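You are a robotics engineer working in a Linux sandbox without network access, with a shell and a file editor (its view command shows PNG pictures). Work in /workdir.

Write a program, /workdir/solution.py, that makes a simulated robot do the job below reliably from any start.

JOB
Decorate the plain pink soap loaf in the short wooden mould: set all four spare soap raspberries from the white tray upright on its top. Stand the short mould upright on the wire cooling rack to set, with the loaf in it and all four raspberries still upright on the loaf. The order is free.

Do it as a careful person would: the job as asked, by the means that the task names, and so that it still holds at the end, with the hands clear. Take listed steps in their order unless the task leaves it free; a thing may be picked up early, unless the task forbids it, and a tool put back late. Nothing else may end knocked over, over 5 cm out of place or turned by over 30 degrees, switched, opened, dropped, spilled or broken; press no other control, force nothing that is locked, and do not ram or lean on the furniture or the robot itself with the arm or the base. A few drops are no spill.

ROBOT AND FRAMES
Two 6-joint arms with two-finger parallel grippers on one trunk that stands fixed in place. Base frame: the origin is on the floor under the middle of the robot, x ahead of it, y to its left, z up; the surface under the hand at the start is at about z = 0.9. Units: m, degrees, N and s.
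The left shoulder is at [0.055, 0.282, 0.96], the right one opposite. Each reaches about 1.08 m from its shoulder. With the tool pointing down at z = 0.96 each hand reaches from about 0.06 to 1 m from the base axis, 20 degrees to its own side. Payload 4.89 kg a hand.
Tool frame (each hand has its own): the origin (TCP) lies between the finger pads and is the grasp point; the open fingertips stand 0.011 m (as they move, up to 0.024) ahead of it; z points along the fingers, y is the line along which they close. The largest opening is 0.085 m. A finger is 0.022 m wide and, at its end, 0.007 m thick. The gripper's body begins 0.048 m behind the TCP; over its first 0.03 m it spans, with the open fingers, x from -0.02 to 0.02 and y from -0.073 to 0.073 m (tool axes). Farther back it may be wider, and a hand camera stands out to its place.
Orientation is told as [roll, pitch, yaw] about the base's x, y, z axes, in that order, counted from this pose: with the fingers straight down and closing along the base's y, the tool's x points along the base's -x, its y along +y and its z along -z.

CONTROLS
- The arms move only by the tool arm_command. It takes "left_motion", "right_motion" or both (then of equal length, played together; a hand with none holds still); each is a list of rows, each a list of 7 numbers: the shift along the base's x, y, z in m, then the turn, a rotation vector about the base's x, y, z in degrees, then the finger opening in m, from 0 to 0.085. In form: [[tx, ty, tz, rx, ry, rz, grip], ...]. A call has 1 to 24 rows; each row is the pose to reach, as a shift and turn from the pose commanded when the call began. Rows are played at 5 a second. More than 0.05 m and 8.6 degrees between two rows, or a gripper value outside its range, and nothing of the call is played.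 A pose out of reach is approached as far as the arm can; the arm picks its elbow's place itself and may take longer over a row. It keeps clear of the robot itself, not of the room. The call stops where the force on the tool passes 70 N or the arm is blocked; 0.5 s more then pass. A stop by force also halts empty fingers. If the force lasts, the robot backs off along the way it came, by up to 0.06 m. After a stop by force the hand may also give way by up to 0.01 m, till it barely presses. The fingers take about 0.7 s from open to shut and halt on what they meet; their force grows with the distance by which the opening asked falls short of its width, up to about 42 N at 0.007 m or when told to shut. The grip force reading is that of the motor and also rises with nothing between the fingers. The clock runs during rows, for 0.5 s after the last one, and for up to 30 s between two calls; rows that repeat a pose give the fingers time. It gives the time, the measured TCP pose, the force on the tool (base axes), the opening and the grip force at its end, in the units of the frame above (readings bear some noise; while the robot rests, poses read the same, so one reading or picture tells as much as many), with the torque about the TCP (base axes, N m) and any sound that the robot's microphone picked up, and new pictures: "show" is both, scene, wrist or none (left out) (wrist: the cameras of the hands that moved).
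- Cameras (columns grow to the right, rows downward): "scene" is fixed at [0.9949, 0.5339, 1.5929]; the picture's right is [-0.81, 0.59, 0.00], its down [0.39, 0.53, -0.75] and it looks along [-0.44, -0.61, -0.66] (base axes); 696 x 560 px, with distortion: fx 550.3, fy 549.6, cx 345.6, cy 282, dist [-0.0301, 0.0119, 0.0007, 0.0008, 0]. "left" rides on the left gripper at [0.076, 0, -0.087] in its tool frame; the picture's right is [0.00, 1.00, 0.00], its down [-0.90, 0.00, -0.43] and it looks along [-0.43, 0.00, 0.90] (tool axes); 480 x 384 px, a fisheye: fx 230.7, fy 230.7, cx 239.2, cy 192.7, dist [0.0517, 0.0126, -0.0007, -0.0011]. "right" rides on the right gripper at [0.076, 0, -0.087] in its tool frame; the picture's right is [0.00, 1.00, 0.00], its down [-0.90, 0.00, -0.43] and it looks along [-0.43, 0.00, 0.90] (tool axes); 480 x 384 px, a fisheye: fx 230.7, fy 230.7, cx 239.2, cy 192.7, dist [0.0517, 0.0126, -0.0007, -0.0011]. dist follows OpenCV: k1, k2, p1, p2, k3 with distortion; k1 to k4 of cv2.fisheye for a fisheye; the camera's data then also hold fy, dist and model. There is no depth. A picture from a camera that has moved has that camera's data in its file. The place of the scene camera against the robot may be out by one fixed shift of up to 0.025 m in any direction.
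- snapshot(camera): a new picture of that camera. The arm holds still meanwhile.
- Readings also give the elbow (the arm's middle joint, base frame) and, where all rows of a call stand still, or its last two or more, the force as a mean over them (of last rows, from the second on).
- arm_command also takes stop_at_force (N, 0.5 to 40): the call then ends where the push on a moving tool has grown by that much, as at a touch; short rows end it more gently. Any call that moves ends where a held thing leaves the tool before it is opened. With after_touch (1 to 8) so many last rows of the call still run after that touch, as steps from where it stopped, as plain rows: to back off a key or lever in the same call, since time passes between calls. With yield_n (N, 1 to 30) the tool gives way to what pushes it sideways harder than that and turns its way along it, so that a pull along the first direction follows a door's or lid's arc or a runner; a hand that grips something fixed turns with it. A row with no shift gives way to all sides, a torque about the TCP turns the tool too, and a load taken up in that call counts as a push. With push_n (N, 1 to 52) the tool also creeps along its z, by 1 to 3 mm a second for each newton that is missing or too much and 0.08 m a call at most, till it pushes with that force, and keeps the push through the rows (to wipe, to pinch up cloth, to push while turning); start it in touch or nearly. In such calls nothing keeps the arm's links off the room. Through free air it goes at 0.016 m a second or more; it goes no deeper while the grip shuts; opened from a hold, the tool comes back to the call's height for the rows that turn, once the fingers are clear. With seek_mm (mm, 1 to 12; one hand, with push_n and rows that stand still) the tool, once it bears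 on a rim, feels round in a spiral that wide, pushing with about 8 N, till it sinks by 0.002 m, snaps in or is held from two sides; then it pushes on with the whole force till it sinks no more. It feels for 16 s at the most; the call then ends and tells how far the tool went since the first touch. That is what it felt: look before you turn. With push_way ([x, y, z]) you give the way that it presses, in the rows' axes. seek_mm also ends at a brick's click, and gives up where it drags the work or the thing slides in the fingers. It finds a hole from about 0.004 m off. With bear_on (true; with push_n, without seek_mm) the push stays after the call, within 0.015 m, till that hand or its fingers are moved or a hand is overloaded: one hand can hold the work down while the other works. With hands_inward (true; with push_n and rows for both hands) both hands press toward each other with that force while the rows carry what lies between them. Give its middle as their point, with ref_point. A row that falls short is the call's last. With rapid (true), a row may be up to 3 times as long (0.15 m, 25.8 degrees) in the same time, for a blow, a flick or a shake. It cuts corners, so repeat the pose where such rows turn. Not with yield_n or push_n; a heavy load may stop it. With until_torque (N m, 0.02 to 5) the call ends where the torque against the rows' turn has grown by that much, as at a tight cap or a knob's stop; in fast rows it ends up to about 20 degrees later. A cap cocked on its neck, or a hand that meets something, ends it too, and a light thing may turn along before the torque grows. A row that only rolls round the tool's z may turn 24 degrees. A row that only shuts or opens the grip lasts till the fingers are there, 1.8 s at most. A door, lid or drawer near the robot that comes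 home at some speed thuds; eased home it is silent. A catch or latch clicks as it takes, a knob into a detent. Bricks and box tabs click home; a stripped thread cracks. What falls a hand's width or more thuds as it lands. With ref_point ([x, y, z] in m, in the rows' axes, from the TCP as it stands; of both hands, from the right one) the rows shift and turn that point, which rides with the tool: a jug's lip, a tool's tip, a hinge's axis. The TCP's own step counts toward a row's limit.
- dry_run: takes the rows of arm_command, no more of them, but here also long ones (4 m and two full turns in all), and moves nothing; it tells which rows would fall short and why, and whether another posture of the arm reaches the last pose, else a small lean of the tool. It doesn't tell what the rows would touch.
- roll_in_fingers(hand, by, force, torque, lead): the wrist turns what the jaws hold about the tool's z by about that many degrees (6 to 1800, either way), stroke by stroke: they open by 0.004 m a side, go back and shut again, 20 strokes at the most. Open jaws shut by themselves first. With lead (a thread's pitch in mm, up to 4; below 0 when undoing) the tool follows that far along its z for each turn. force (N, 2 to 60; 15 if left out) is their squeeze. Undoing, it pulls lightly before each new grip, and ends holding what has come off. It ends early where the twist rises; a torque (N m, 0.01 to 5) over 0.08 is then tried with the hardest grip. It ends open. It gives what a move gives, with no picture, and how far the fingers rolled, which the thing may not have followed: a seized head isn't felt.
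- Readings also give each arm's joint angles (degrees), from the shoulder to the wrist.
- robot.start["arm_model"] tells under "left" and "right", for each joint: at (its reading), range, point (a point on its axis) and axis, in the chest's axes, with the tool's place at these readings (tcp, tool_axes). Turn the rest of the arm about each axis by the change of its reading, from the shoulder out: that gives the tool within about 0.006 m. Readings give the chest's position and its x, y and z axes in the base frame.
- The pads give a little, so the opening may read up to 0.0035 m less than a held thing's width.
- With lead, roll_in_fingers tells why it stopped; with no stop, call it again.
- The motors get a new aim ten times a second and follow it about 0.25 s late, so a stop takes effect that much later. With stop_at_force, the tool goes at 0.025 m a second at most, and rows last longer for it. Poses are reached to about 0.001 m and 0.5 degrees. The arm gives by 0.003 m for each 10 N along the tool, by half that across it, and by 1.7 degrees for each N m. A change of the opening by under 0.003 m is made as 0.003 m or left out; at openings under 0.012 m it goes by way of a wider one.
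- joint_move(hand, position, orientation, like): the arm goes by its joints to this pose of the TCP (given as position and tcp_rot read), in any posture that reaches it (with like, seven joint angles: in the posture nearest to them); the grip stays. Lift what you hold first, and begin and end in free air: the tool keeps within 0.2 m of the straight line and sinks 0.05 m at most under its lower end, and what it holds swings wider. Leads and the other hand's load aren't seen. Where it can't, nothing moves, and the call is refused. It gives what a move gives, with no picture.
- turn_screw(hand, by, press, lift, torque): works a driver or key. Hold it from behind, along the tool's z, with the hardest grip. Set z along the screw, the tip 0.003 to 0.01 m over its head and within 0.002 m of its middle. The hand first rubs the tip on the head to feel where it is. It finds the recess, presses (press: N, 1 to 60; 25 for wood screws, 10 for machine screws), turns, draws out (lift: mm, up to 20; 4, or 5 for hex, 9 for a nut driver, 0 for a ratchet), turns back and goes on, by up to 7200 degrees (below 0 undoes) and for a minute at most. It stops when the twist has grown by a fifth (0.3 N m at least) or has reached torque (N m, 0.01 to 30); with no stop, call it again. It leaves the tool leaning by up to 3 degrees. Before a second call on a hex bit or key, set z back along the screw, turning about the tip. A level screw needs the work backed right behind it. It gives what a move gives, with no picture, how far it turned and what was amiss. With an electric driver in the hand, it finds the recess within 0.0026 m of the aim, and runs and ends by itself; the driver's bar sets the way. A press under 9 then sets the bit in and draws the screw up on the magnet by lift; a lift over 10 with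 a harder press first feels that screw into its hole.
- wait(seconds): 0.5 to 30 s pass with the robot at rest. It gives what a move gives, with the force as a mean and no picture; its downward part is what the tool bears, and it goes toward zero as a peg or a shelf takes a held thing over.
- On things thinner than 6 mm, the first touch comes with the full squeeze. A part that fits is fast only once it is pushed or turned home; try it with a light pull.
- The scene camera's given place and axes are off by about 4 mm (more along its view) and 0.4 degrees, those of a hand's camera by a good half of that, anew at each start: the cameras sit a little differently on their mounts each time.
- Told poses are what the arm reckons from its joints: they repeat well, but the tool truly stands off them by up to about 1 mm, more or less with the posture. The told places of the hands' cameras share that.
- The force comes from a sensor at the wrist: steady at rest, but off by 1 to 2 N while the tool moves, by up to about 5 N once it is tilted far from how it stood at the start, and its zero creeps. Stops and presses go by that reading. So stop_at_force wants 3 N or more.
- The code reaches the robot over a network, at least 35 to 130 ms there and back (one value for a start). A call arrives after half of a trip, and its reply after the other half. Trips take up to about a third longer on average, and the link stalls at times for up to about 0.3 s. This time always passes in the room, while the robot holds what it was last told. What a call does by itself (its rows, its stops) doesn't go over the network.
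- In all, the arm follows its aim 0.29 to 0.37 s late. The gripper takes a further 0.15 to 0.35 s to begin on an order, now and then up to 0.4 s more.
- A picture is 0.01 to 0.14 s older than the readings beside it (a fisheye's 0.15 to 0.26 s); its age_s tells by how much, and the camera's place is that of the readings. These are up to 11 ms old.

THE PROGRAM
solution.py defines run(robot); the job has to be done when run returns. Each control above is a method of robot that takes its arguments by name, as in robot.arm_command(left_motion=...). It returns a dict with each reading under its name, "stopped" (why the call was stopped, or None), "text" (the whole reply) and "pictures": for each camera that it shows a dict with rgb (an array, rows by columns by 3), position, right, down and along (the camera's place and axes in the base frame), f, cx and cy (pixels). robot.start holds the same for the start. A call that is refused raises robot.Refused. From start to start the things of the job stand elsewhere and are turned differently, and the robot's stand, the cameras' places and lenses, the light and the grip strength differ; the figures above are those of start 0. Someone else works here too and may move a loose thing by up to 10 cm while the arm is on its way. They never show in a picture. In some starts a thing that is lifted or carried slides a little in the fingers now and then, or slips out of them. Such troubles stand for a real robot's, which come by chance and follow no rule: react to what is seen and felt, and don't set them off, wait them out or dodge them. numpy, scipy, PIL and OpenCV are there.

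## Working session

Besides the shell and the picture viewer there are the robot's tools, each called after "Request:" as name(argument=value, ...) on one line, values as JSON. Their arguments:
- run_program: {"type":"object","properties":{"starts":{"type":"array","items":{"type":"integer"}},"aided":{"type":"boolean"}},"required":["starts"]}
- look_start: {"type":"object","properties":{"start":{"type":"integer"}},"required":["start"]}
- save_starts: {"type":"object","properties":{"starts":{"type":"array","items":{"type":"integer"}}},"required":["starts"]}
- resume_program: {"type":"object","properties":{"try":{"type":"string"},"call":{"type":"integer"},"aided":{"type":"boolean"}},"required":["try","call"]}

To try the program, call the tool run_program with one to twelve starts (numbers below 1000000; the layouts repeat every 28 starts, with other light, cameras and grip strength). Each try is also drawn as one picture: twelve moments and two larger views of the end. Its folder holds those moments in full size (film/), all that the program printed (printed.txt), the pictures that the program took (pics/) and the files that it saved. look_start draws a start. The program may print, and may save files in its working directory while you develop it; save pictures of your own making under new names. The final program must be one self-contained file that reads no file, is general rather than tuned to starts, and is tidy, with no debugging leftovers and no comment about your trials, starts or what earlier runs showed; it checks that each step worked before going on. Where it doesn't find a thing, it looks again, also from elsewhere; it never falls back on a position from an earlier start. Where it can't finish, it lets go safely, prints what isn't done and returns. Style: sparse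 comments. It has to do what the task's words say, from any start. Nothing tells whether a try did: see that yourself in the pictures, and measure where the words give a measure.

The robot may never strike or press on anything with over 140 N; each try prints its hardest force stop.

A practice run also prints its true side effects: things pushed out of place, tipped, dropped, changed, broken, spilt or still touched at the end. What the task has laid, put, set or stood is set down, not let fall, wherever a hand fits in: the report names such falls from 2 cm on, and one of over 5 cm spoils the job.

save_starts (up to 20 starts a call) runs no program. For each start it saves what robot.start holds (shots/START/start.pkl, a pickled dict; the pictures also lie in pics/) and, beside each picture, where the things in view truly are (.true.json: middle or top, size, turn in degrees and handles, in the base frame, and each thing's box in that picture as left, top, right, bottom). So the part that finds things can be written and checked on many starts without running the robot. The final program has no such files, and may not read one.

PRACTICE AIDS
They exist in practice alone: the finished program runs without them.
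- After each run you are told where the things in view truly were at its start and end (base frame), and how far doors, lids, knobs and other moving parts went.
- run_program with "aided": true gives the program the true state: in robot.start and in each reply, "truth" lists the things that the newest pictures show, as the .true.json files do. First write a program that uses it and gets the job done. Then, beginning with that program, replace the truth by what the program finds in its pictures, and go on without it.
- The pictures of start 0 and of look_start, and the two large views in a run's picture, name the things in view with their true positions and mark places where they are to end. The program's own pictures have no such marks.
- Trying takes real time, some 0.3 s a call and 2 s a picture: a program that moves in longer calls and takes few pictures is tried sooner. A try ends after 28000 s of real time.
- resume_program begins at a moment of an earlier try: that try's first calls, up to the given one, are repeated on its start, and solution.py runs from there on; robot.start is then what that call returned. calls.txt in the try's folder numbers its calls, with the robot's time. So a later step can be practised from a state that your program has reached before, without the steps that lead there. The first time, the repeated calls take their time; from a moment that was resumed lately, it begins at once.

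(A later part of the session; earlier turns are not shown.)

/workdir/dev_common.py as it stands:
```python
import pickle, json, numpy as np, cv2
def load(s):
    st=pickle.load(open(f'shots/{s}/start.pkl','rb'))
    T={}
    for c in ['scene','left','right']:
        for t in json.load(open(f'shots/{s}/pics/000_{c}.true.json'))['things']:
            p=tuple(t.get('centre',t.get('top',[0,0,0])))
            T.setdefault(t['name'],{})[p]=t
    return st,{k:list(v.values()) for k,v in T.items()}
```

View /workdir/pics/sheet0.jpg

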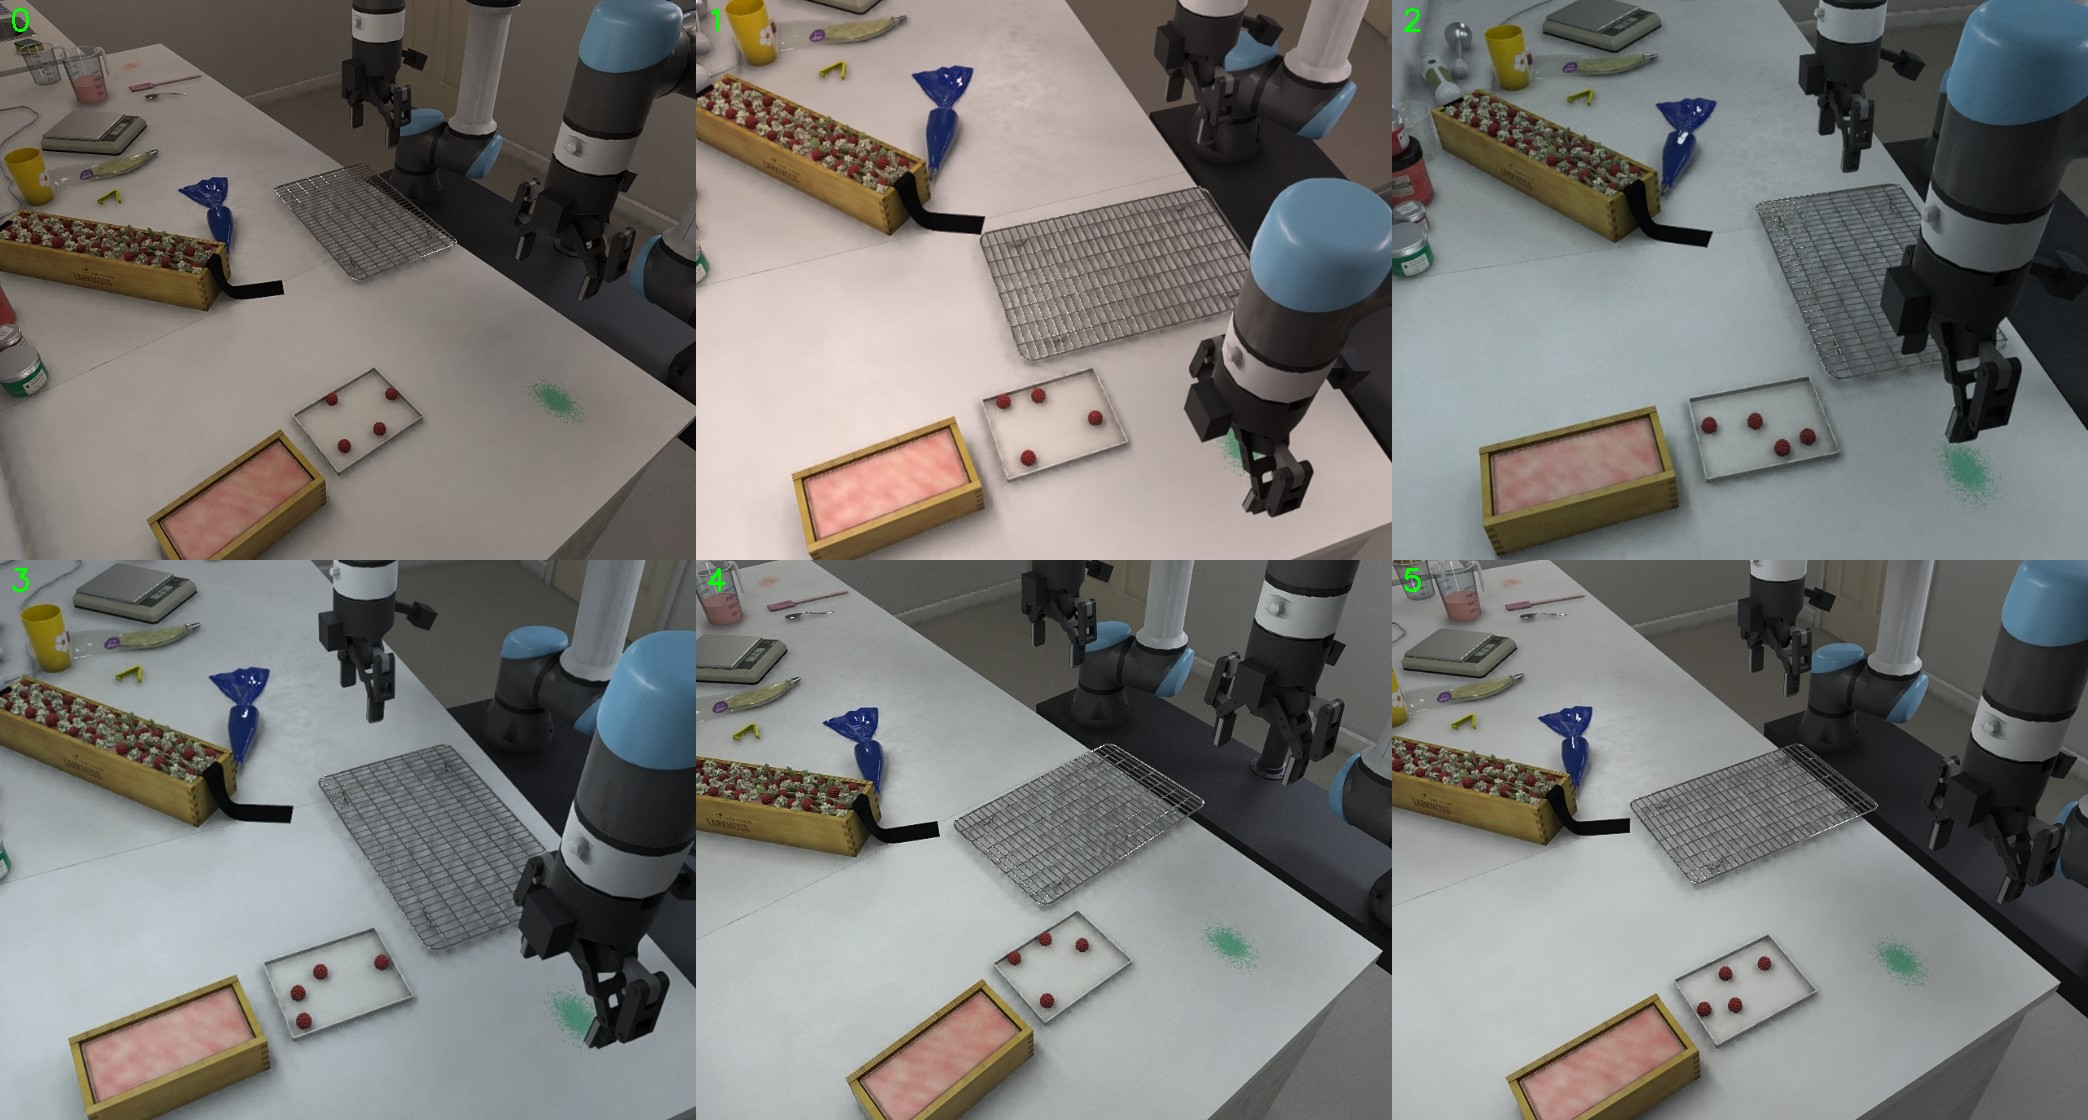

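View /workdir/pics/sheet1.jpg

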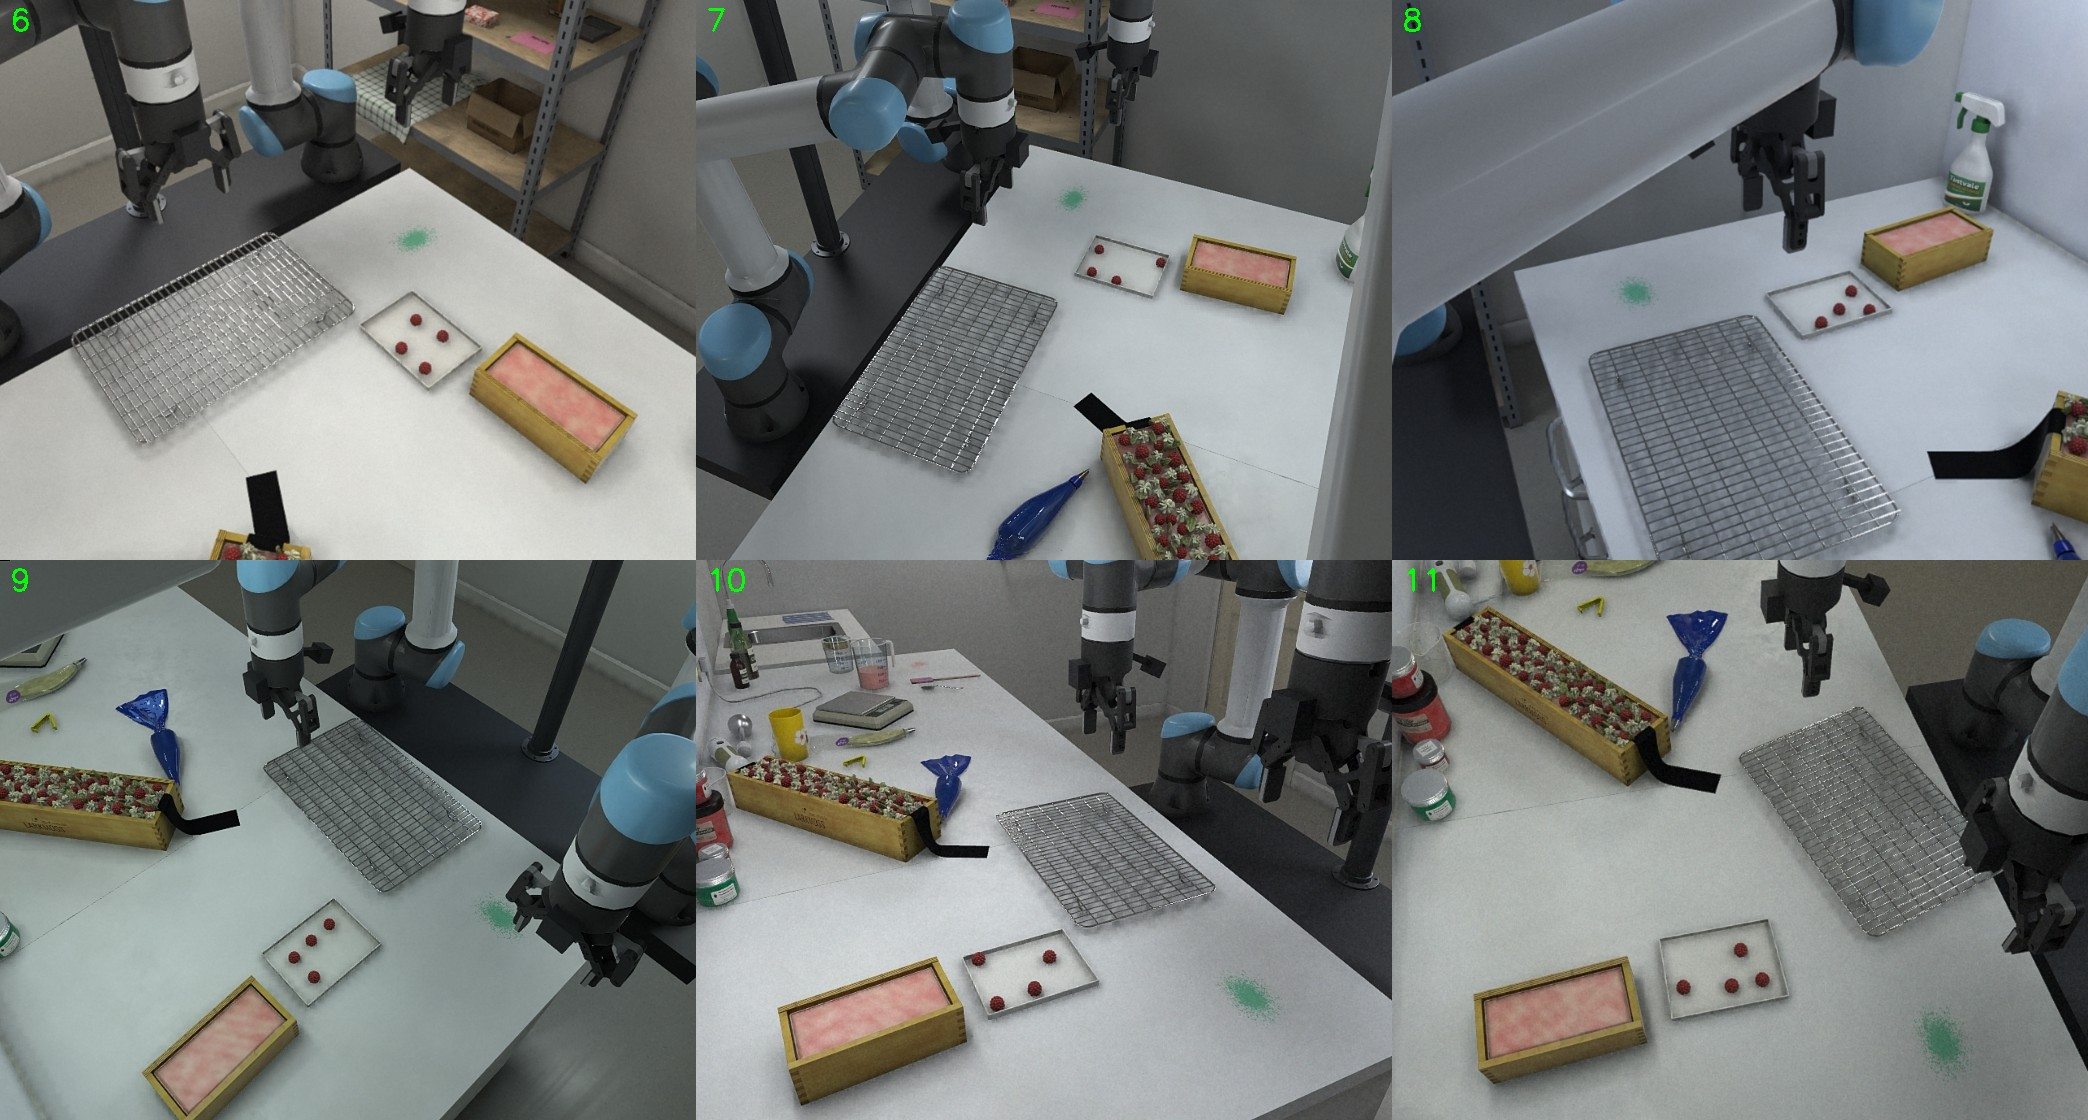

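View /workdir/pics/sheet2.jpg

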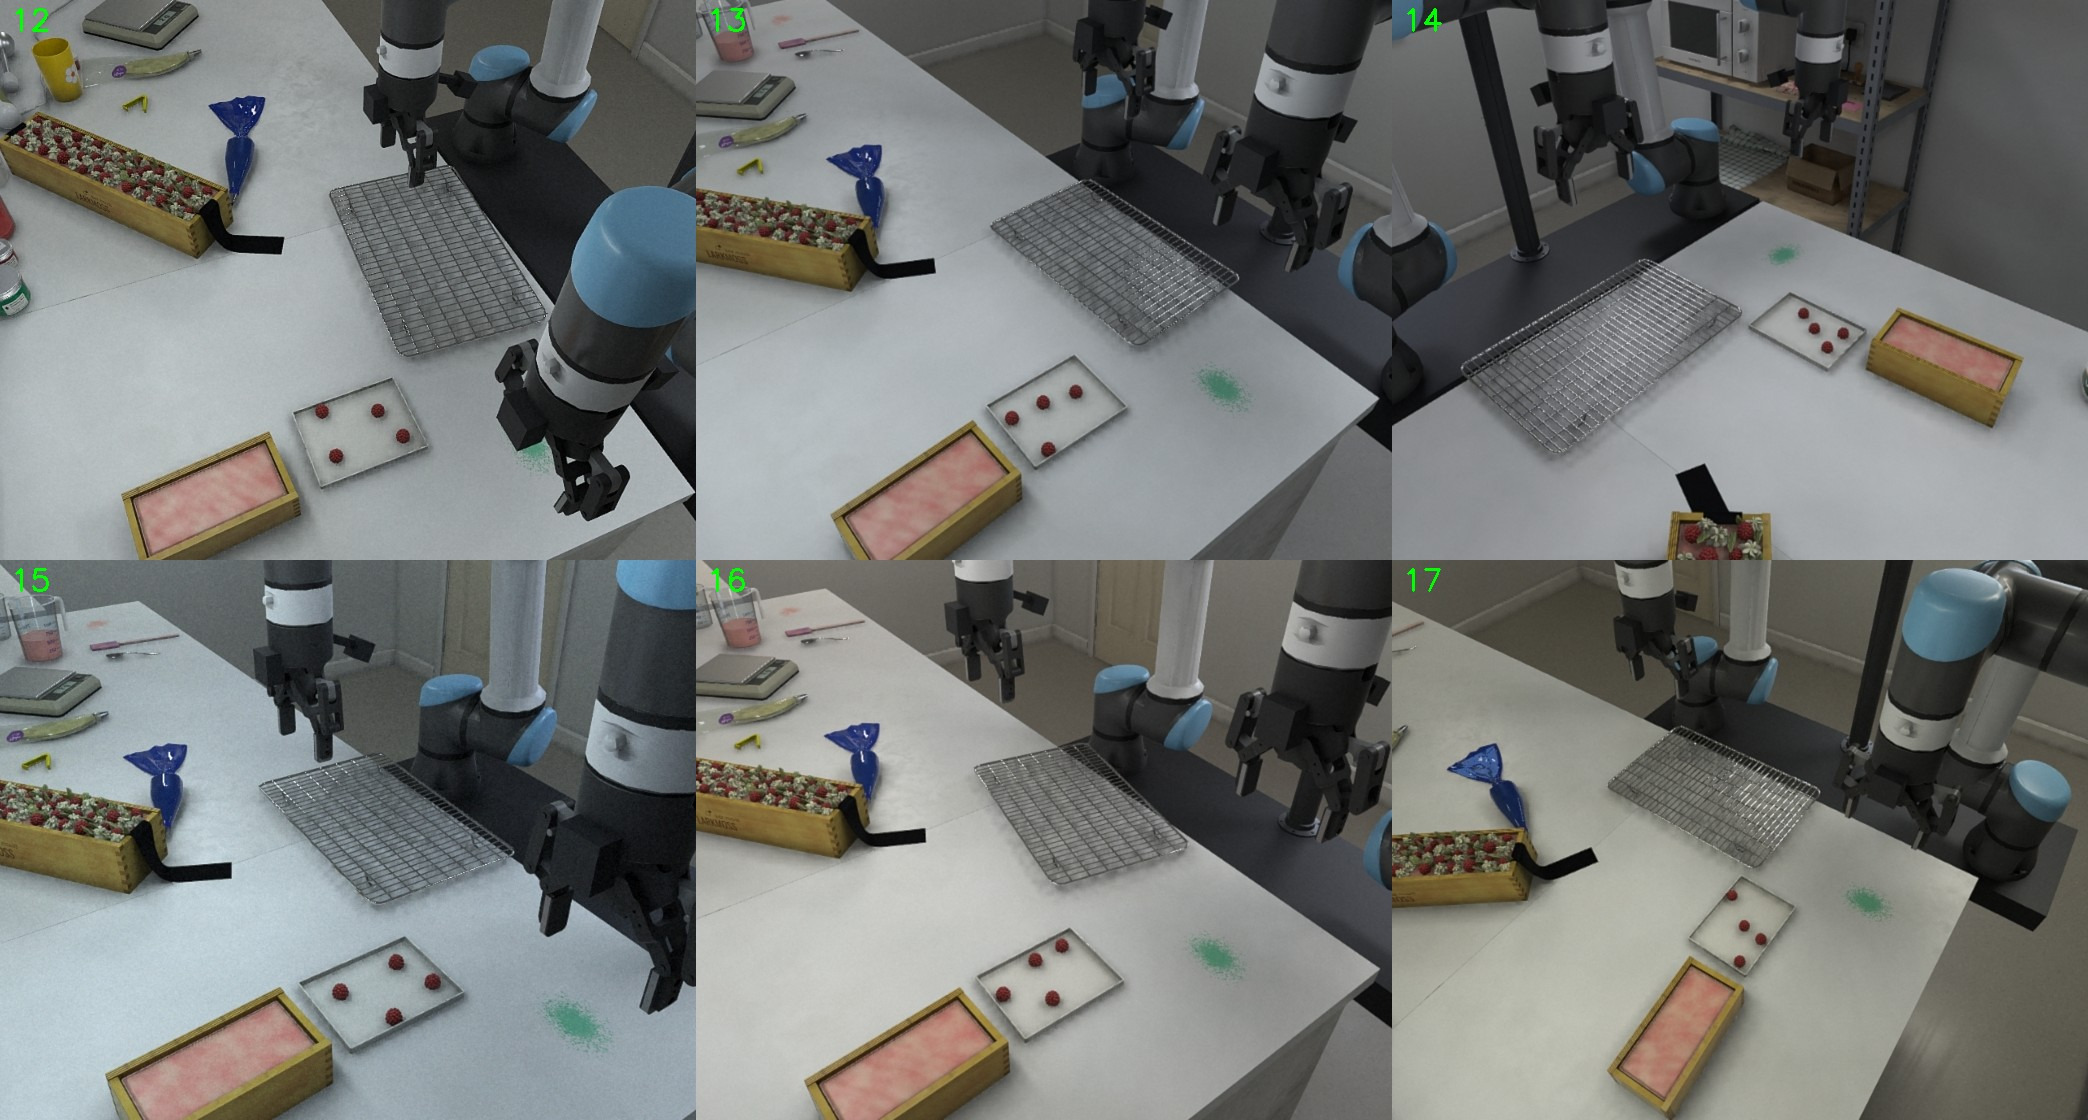

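```bash
cd /workdir; python3 -c "
from dev_common import *
ims=[]
for s in [2,10,15,6]:
    st,T=load(s); im=st['pictures']['scene']['rgb'][:,:,::-1].copy()
    b=[t for t in json.load(open(f'shots/{s}/pics/000_scene.true.json'))['things'] if t['name']=='short soap mould'][0]['box']
    cx,cy=(b[0]+b[2])//2,(b[1]+b[3])//2
    c=cv2.getRectSubPix(im,(250,180),(cx,cy)); ims.append(cv2.resize(c,None,fx=4,fy=4,interpolation=cv2.INTER_CUBIC))
cv2.imwrite('pics/z.jpg',np.vstack([np.hstack(ims[:2]),np.hstack(ims[2:])]),[1,92])
for s in [1,2,12]:
    st,T=load(s); print(T.get('plain soap loaf'), T.get('top left unit drawer'))
"
```

```text
[{'name': 'plain soap loaf', 'centre': [0.85, 0.182, 0.933], 'size': [0.179, 0.08, 0.047], 'yaw': 4.0, 'tilt': 0, 'foot_top_z': [0.909, 0.956], 'box': [313, 302, 337, 338]}] [{'name': 'top left unit drawer', 'centre': [0.467, 0.05, 0.779], 'handles': [[0.22, 0.05, 0.797]], 'moves': 'slides', 'axis': [-1.0, 0.0, 0.0], 'now': 0.0, 'shut_open': [0.0, 0.475], 'box': [263, 43, 323, 52]}]
[{'name': 'plain soap loaf', 'centre': [0.85, 0.228, 0.933], 'size': [0.179, 0.08, 0.047], 'yaw': 4.0, 'tilt': 0, 'foot_top_z': [0.909, 0.956]}] None
[{'name': 'plain soap loaf', 'centre': [0.85, 0.236, 0.933], 'size': [0.179, 0.08, 0.047], 'yaw': 4.0, 'tilt': 0, 'foot_top_z': [0.909, 0.956]}] None
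```

View /workdir/pics/z.jpg

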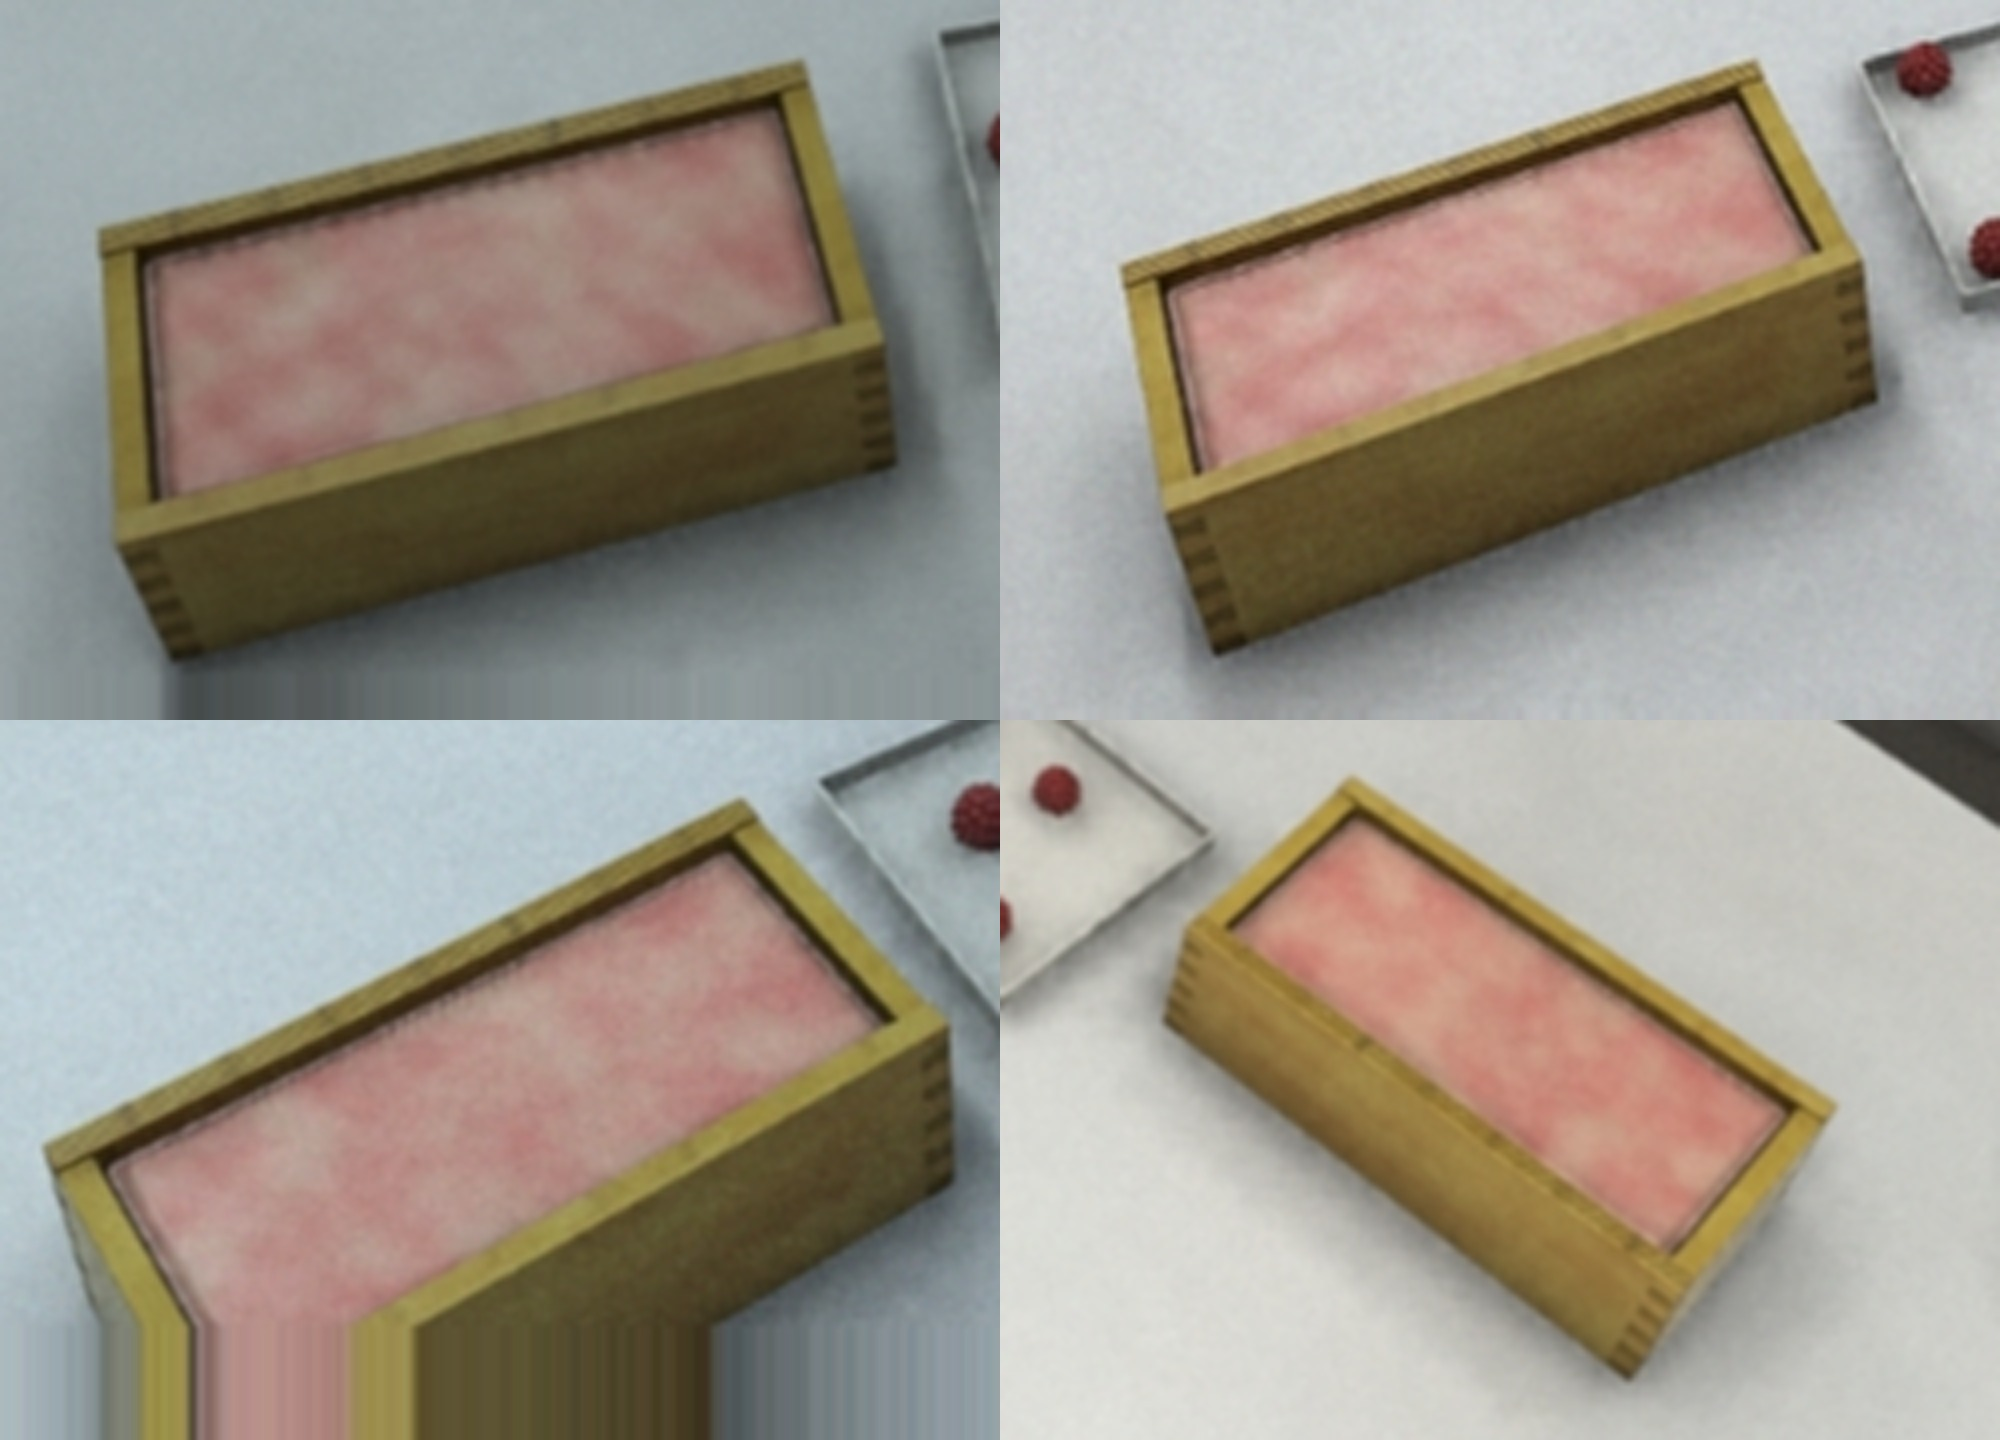

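```bash
cd /workdir; cat > dev_kin.py <<'E'
import numpy as np
from scipy.spatial.transform import Rotation as Rot
from dev_common import *
class Kin:
    def __init__(s,m,chest=(0,0,0.96)):
        idx=[0,1,3,4,5,6]
        s.q0=np.radians(np.array(m['at'])[idx]); s.rng=np.radians(np.array(m['range'])[idx])
        s.p=np.array(m['point'])[idx]+chest; s.a=np.array(m['axis'])[idx]; s.a/=np.linalg.norm(s.a,axis=1)[:,None]
        s.tcp=np.array(m['tcp'])+chest; s.R=np.array(m['tool_axes']).T
    def fk(s,q):
        R=np.eye(3); t=np.zeros(3); P=[];A=[]
        for i in range(6):
            P.append(R@s.p[i]+t); A.append(R@s.a[i])
            r=Rot.from_rotvec(s.a[i]*(q[i]-s.q0[i])).as_matrix()
            t=t+R@(s.p[i]-r@s.p[i]); R=R@r
        return R@s.tcp+t,R@s.R,np.array(P),np.array(A)
    def ik(s,p,R,q):
        q=q.copy()
        for it in range(60):
            x,Q,P,A=s.fk(q)
            e=np.r_[p-x,0.3*Rot.from_matrix(R@Q.T).as_rotvec()]
            if np.linalg.norm(e)<1e-4: break
            J=np.vstack([np.cross(A,x-P).T,0.3*A.T])
            dq=J.T@np.linalg.solve(J@J.T+1e-4*np.eye(6),e)
            q=np.clip(q+dq*min(1,0.3/np.abs(dq).max()),s.rng[:,0],s.rng[:,1])
        return q,np.linalg.norm(e)
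    def path(s,p,R,q=None,n=10):
        q=s.q0 if q is None else q
        p0,R0,_,_=s.fk(q); rv=Rot.from_matrix(R@R0.T).as_rotvec()
        for k in range(1,n+1):
            q,e=s.ik(p0+(p-p0)*k/n,Rot.from_rotvec(rv*k/n).as_matrix()@R0,q)
        return q,e
def tool(az,pitch,flip=False):
    az,pitch=np.radians([az,pitch])
    z=np.array([np.cos(az)*np.cos(pitch),np.sin(az)*np.cos(pitch),-np.sin(pitch)])
    y=np.array([-np.sin(az),np.cos(az),0])*(-1 if flip else 1)
    return np.c_[np.cross(y,z),y,z]
if __name__=='__main__':
    st,T=load(0)
    K={h:Kin(st['arm_model'][h]) for h in ('left','right')}
    for c in [(0.9,0.236),(0.9,0.18),(0.9,0.13),(0.894,0.08),(0.85,0.236),(0.8,0.13),(0.6,0),(0.45,-0.05),(0.35,-0.076),(0.353,-0.288)]:
      for yaw in (4,-20):
        for pitch in (30,45,60):
            out=[]
            for h,sg in (('left',-1),('right',1)):
                az=yaw+90*sg; n=np.array([np.cos(np.radians(az)),np.sin(np.radians(az)),0])
                R=tool(az,pitch,True)
                p=np.r_[c,0.94]-n*0.05-R[:,2]*0.011
                q1,e=K[h].path(K[h].tcp,tool(az-90*sg*0+180 if False else az,90,False)) if False else (K[h].q0,0)
                best=[]
                for flip in (False,True):
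                    R=tool(az,pitch,flip); q,e=K[h].path(p,R); best.append((e,flip,np.degrees(q).round().astype(int).tolist()))
                out.append([(round(b[0]*1000),b[2]) for b in best][1])
            print(c,yaw,pitch,out)
E
python3 dev_kin.py
```

```text
(0.9, 0.236) 4 30 [(0, [-15, 54, 52, 88, 32, 68]), (106, [16, 94, 2, 96, 32, 114])]
(0.9, 0.236) 4 45 [(0, [-12, 52, 52, 95, 46, 78]), (311, [18, 89, 2, 83, 47, 111])]
(0.9, 0.236) 4 60 [(0, [-9, 51, 48, 97, 60, 84]), (426, [21, 93, 2, 62, 61, 111])]
(0.9, 0.236) -20 30 [(751, [-17, 112, 2, -66, 35, 38]), (0, [19, 69, 38, 155, 48, 149])]
(0.9, 0.236) -20 45 [(247, [-10, 88, 2, 33, 52, 51]), (0, [21, 69, 28, 130, 58, 141])]
(0.9, 0.236) -20 60 [(93, [-7, 78, 2, 55, 64, 59]), (67, [24, 87, 2, 92, 69, 138])]
(0.9, 0.18) 4 30 [(0, [-11, 53, 55, 96, 31, 75]), (21, [13, 84, 2, 99, 31, 107])]
(0.9, 0.18) 4 45 [(0, [-9, 52, 53, 100, 45, 84]), (104, [15, 89, 2, 83, 46, 106])]
(0.9, 0.18) 4 60 [(0, [-5, 51, 48, 99, 60, 89]), (313, [18, 89, 2, 69, 61, 107])]
(0.9, 0.18) -20 30 [(392, [-9, 98, 2, 9, 40, 44]), (0, [16, 64, 49, 158, 45, 145])]
(0.9, 0.18) -20 45 [(216, [-7, 86, 2, 39, 51, 55]), (0, [18, 62, 41, 135, 56, 138])]
(0.9, 0.18) -20 60 [(104, [-4, 79, 2, 57, 63, 63]), (0, [20, 69, 19, 109, 68, 135])]
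(0.9, 0.13) 4 30 [(0, [-8, 54, 56, 103, 30, 82]), (0, [10, 72, 23, 105, 30, 101])]
(0.9, 0.13) 4 45 [(0, [-5, 52, 52, 104, 45, 89]), (25, [12, 80, 2, 88, 46, 102])]
(0.9, 0.13) 4 60 [(0, [-1, 53, 46, 101, 60, 93]), (165, [15, 86, 2, 73, 60, 104])]
(0.9, 0.13) -20 30 [(320, [-6, 94, 2, 20, 38, 48]), (0, [12, 60, 56, 159, 43, 141])]
(0.9, 0.13) -20 45 [(212, [-4, 86, 2, 42, 49, 59]), (0, [14, 58, 49, 137, 54, 134])]
(0.9, 0.13) -20 60 [(136, [-1, 80, 2, 57, 62, 67]), (0, [17, 62, 34, 115, 67, 131])]
(0.894, 0.08) 4 30 [(0, [-4, 54, 58, 111, 30, 89]), (0, [6, 66, 35, 105, 30, 95])]
(0.894, 0.08) 4 45 [(0, [-2, 52, 53, 108, 45, 93]), (0, [9, 67, 26, 97, 45, 97])]
(0.894, 0.08) 4 60 [(0, [2, 53, 46, 103, 60, 97]), (33, [12, 77, 2, 81, 60, 100])]
(0.894, 0.08) -20 30 [(263, [-3, 91, 2, 29, 37, 52]), (0, [9, 56, 64, 159, 40, 137])]
(0.894, 0.08) -20 45 [(188, [-1, 85, 2, 47, 48, 63]), (0, [11, 53, 57, 138, 53, 130])]
(0.894, 0.08) -20 60 [(142, [2, 81, 2, 58, 61, 70]), (0, [14, 56, 45, 118, 66, 128])]
(0.85, 0.236) 4 30 [(0, [-16, 47, 66, 93, 32, 67]), (0, [17, 73, 26, 120, 32, 115])]
(0.85, 0.236) 4 45 [(0, [-13, 44, 65, 100, 46, 77]), (0, [20, 79, 3, 97, 47, 111])]
(0.85, 0.236) 4 60 [(0, [-9, 43, 63, 103, 60, 84]), (174, [23, 88, 2, 76, 62, 112])]
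(0.85, 0.236) -20 30 [(46, [-13, 79, 2, 32, 43, 38]), (0, [20, 62, 54, 164, 49, 150])]
(0.85, 0.236) -20 45 [(0, [-11, 63, 26, 61, 53, 50]), (0, [23, 60, 47, 140, 59, 142])]
(0.85, 0.236) -20 60 [(0, [-8, 56, 36, 77, 64, 59]), (0, [25, 65, 28, 115, 69, 139])]
(0.8, 0.13) 4 30 [(0, [-9, 40, 81, 113, 30, 80]), (0, [11, 54, 61, 126, 31, 103])]
(0.8, 0.13) 4 45 [(0, [-6, 38, 78, 114, 45, 88]), (0, [14, 53, 55, 117, 46, 104])]
(0.8, 0.13) 4 60 [(0, [-2, 37, 74, 112, 60, 93]), (0, [17, 54, 46, 107, 61, 105])]
(0.8, 0.13) -20 30 [(0, [-7, 57, 42, 61, 39, 45]), (0, [14, 49, 79, 172, 44, 143])]
(0.8, 0.13) -20 45 [(0, [-4, 51, 49, 78, 50, 58]), (0, [16, 45, 74, 150, 55, 136])]
(0.8, 0.13) -20 60 [(0, [-1, 48, 52, 88, 62, 66]), (0, [20, 46, 63, 130, 67, 134])]
(0.6, 0) 4 30 [(0, [2, 24, 116, 150, 31, 102]), (0, [2, 25, 109, 130, 30, 86])]
(0.6, 0) 4 45 [(0, [6, 20, 111, 141, 46, 104]), (0, [6, 22, 105, 129, 45, 93])]
(0.6, 0) 4 60 [(0, [11, 19, 104, 132, 61, 108]), (0, [11, 21, 100, 125, 60, 98])]
(0.6, 0) -20 30 [(0, [3, 31, 91, 96, 34, 59]), (0, [4, 25, 125, 185, 38, 132])]
(0.6, 0) -20 45 [(0, [6, 28, 92, 106, 47, 71]), (0, [9, 18, 119, 163, 52, 128])]
(0.6, 0) -20 60 [(0, [11, 26, 90, 111, 60, 80]), (0, [14, 16, 111, 145, 65, 128])]
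(0.45, -0.05) 4 30 [(0, [10, 16, 135, 173, 33, 116]), (0, [-5, 5, 133, 123, 31, 73])]
(0.45, -0.05) 4 45 [(0, [15, 9, 129, 157, 48, 116]), (0, [1, 2, 130, 129, 45, 86])]
(0.45, -0.05) 4 60 [(0, [22, 8, 121, 143, 63, 119]), (0, [8, 1, 125, 128, 60, 95])]
(0.45, -0.05) -20 30 [(0, [10, 18, 115, 116, 32, 70]), (0, [-3, 6, 150, 183, 34, 121])]
(0.45, -0.05) -20 45 [(0, [14, 15, 113, 122, 45, 82]), (0, [4, -3, 143, 163, 50, 122])]
(0.45, -0.05) -20 60 [(0, [20, 13, 110, 123, 60, 90]), (0, [12, -4, 134, 147, 65, 125])]
(0.35, -0.076) 4 30 [(0, [18, 13, 145, 190, 36, 129]), (0, [-11, -12, 145, 109, 33, 62])]
(0.35, -0.076) 4 45 [(0, [24, 3, 138, 167, 51, 127]), (0, [-3, -15, 143, 120, 45, 79])]
(0.35, -0.076) 4 60 [(0, [31, 1, 130, 149, 66, 129]), (0, [6, -15, 138, 124, 60, 93])]
(0.35, -0.076) -20 30 [(0, [15, 11, 129, 131, 30, 81]), (7, [-13, -25, 164, 151, 31, 103])]
(0.35, -0.076) -20 45 [(0, [21, 7, 125, 133, 45, 91]), (0, [-1, -26, 156, 148, 48, 115])]
(0.35, -0.076) -20 60 [(0, [27, 6, 120, 130, 60, 98]), (0, [10, -22, 147, 141, 64, 124])]
(0.353, -0.288) 4 30 [(0, [43, 32, 115, 199, 54, 155]), (0, [-47, -8, 135, 73, 57, 22])]
(0.353, -0.288) 4 45 [(0, [46, 26, 110, 174, 63, 149]), (0, [-42, -18, 136, 83, 60, 35])]
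(0.353, -0.288) 4 60 [(0, [49, 25, 101, 151, 73, 147]), (0, [-34, -25, 138, 94, 67, 48])]
(0.353, -0.288) -20 30 [(0, [37, 33, 106, 165, 34, 121]), (0, [-66, -31, 148, 66, 53, 26])]
(0.353, -0.288) -20 45 [(0, [40, 29, 100, 148, 49, 118]), (0, [-57, -40, 147, 76, 55, 43])]
(0.353, -0.288) -20 60 [(0, [45, 28, 93, 134, 63, 118]), (0, [-43, -42, 146, 91, 63, 64])]
```

```bash
cd /workdir; cat > dev_lib.py <<'E'
import numpy as np, cv2, pickle
from scipy.spatial.transform import Rotation as Rot
DOWN=np.diag([-1.,1.,-1.])
def rz(d): return Rot.from_euler('z',d,degrees=True).as_matrix()
def ry(d): return Rot.from_euler('y',d,degrees=True).as_matrix()
def rx(d): return Rot.from_euler('x',d,degrees=True).as_matrix()
def tool(az,pitch):
    az,pitch=np.radians([az,pitch])
    z=np.array([np.cos(az)*np.cos(pitch),np.sin(az)*np.cos(pitch),-np.sin(pitch)])
    y=np.array([np.sin(az),-np.cos(az),0])
    return np.c_[np.cross(y,z),y,z]
class B:
    def __init__(s,robot):
        s.r=robot; s.last=robot.start; s.cmd={}; s.g={}; s.n=0; s.truth={}
        for h in ('left','right'):
            s.cmd[h]=s.pose(h); s.g[h]=min(0.085,s.last[h+'_grip_width'])
        s.upd(robot.start)
    def upd(s,r):
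        for t in r.get('truth',[]) or []:
            if isinstance(t,dict): s.truth[t['name']]=t
    def pose(s,h):
        return np.array(s.last[h+'_position']),Rot.from_euler('xyz',s.last[h+'_tcp_rot'],degrees=True).as_matrix()@DOWN
    def go(s,step=0.04,turn=7,hold=0,n=None,tag='',**kw):
        goals={h:kw.pop(h) for h in ('left','right') if h in kw}
        N=1; G={}
        for h,g in goals.items():
            p0,R0=s.cmd[h]; p=p0 if g[0] is None else np.array(g[0],float); R=R0 if g[1] is None else g[1]; w=s.g[h] if g[2] is None else g[2]
            rv=Rot.from_matrix(R@R0.T).as_rotvec(degrees=True); G[h]=(p-p0,rv,w)
            N=max(N,int(np.ceil(np.linalg.norm(p-p0)/step)),int(np.ceil(np.linalg.norm(rv)/turn)))
        N=n or N
        fr=[(k+1)/N for k in range(N)]+[1]*hold; done=0
        while fr:
            part,fr=fr[:24],fr[24:]
            a={h+'_motion':[[*map(float,d*(f-done)),*map(float,rv*(f-done)),float(w)] for f in part] for h,(d,rv,w) in G.items()}
            k=dict(kw)
            if fr: k.pop('show',None)
            s.last=s.r.arm_command(**a,**k); s.upd(s.last)
            for h,(d,rv,w) in G.items():
                p0,R0=s.cmd[h]; f=part[-1]-done
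                s.cmd[h]=(p0+d*f,Rot.from_rotvec(rv*f,degrees=True).as_matrix()@R0); s.g[h]=w
                if s.last['stopped'] or 'push_n' in kw or 'yield_n' in kw: s.cmd[h]=s.pose(h)
            done=part[-1]
            if s.last['stopped']: break
        s.log(tag,goals); s.keep(tag)
        return s.last
    def log(s,tag,hs):
        L=s.last
        for h in hs:
            print(f"{tag:10s} t={L['time']:.1f} {h[0]} p={L[h+'_position']} err={np.round((s.pose(h)[0]-s.cmd[h][0])*1000,1)} r={L[h+'_tcp_rot']} F={L[h+'_force']} T={L[h+'_torque']} w={L[h+'_grip_width']} gf={L[h+'_grasp_force']} stop={L['stopped']}")
        extra=[l for l in L['text'].split('\n') if not l.startswith(('left_','right_','time','chest'))]
        if extra: print('    ',extra)
    def keep(s,tag):
        for c,p in (s.last.get('pictures') or {}).items():
            pickle.dump(dict(p,truth=s.last.get('truth')),open(f'k{s.n:03d}_{tag}_{c}.pkl','wb')); s.n+=1
    def snap(s,c,tag='snap'):
        r=s.r.snapshot(camera=c); s.upd(r)
        p=r['pictures'][c]; pickle.dump(dict(p,truth=r.get('truth')),open(f'k{s.n:03d}_{tag}_{c}.pkl','wb')); s.n+=1
        return r
E
cat > exp.py <<'E'
def run(robot):
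    b=B(robot)
    print(type(robot.start['truth']), str(robot.start['truth'])[:300])
    m=b.truth['short soap mould']; c=np.array(m['centre']); yaw=m['yaw']
    R=rz(yaw)@DOWN
    b.go(left=(c+[0,0,0.2],R,0.085),show='both',tag='over')
    # right camera looks at left gripper
    b.go(right=([0.62,0.06,1.03],rz(15)@tool(0,0)@np.eye(3),None) if False else ([0.55,-0.15,1.2],None,None),tag='r')
    b.go(left=(c+[0,0,0.08],R,0.05),hold=3,show='both',tag='over2')
    b.go(left=(c+[0,0,0.02],R,0.05),step=0.005,stop_at_force=4,tag='touch')
    z=b.pose('left')[0][2]; print('touch z',z)
    b.go(left=([c[0],c[1],z+0.002],R,0.05),hold=3,tag='up')
    for w in (0.06,0.066,0.07,0.075,0.085):
        b.go(left=(None,None,w),hold=4,tag=f'open{w}')
    b.snap('left'); b.snap('scene')
    b.go(left=([c[0],c[1],z+0.006],R,None),hold=3,step=0.002,tag='lift')
    b.go(left=([c[0],c[1],z+0.012],R,None),hold=3,step=0.002,tag='lift')
    b.go(left=([c[0],c[1],z+0.02],R,None),hold=3,step=0.002,tag='lift',show='both')
    print(b.truth['short soap mould'])
    b.go(left=([c[0],c[1],z+0.002],R,None),hold=3,step=0.002,tag='down')
    b.go(left=(None,None,0.05),hold=4,tag='close')
    b.go(left=(c+[0,0,0.2],R,None),tag='up')
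E
cat dev_lib.py exp.py > solution.py
```

```text
(no output)
```

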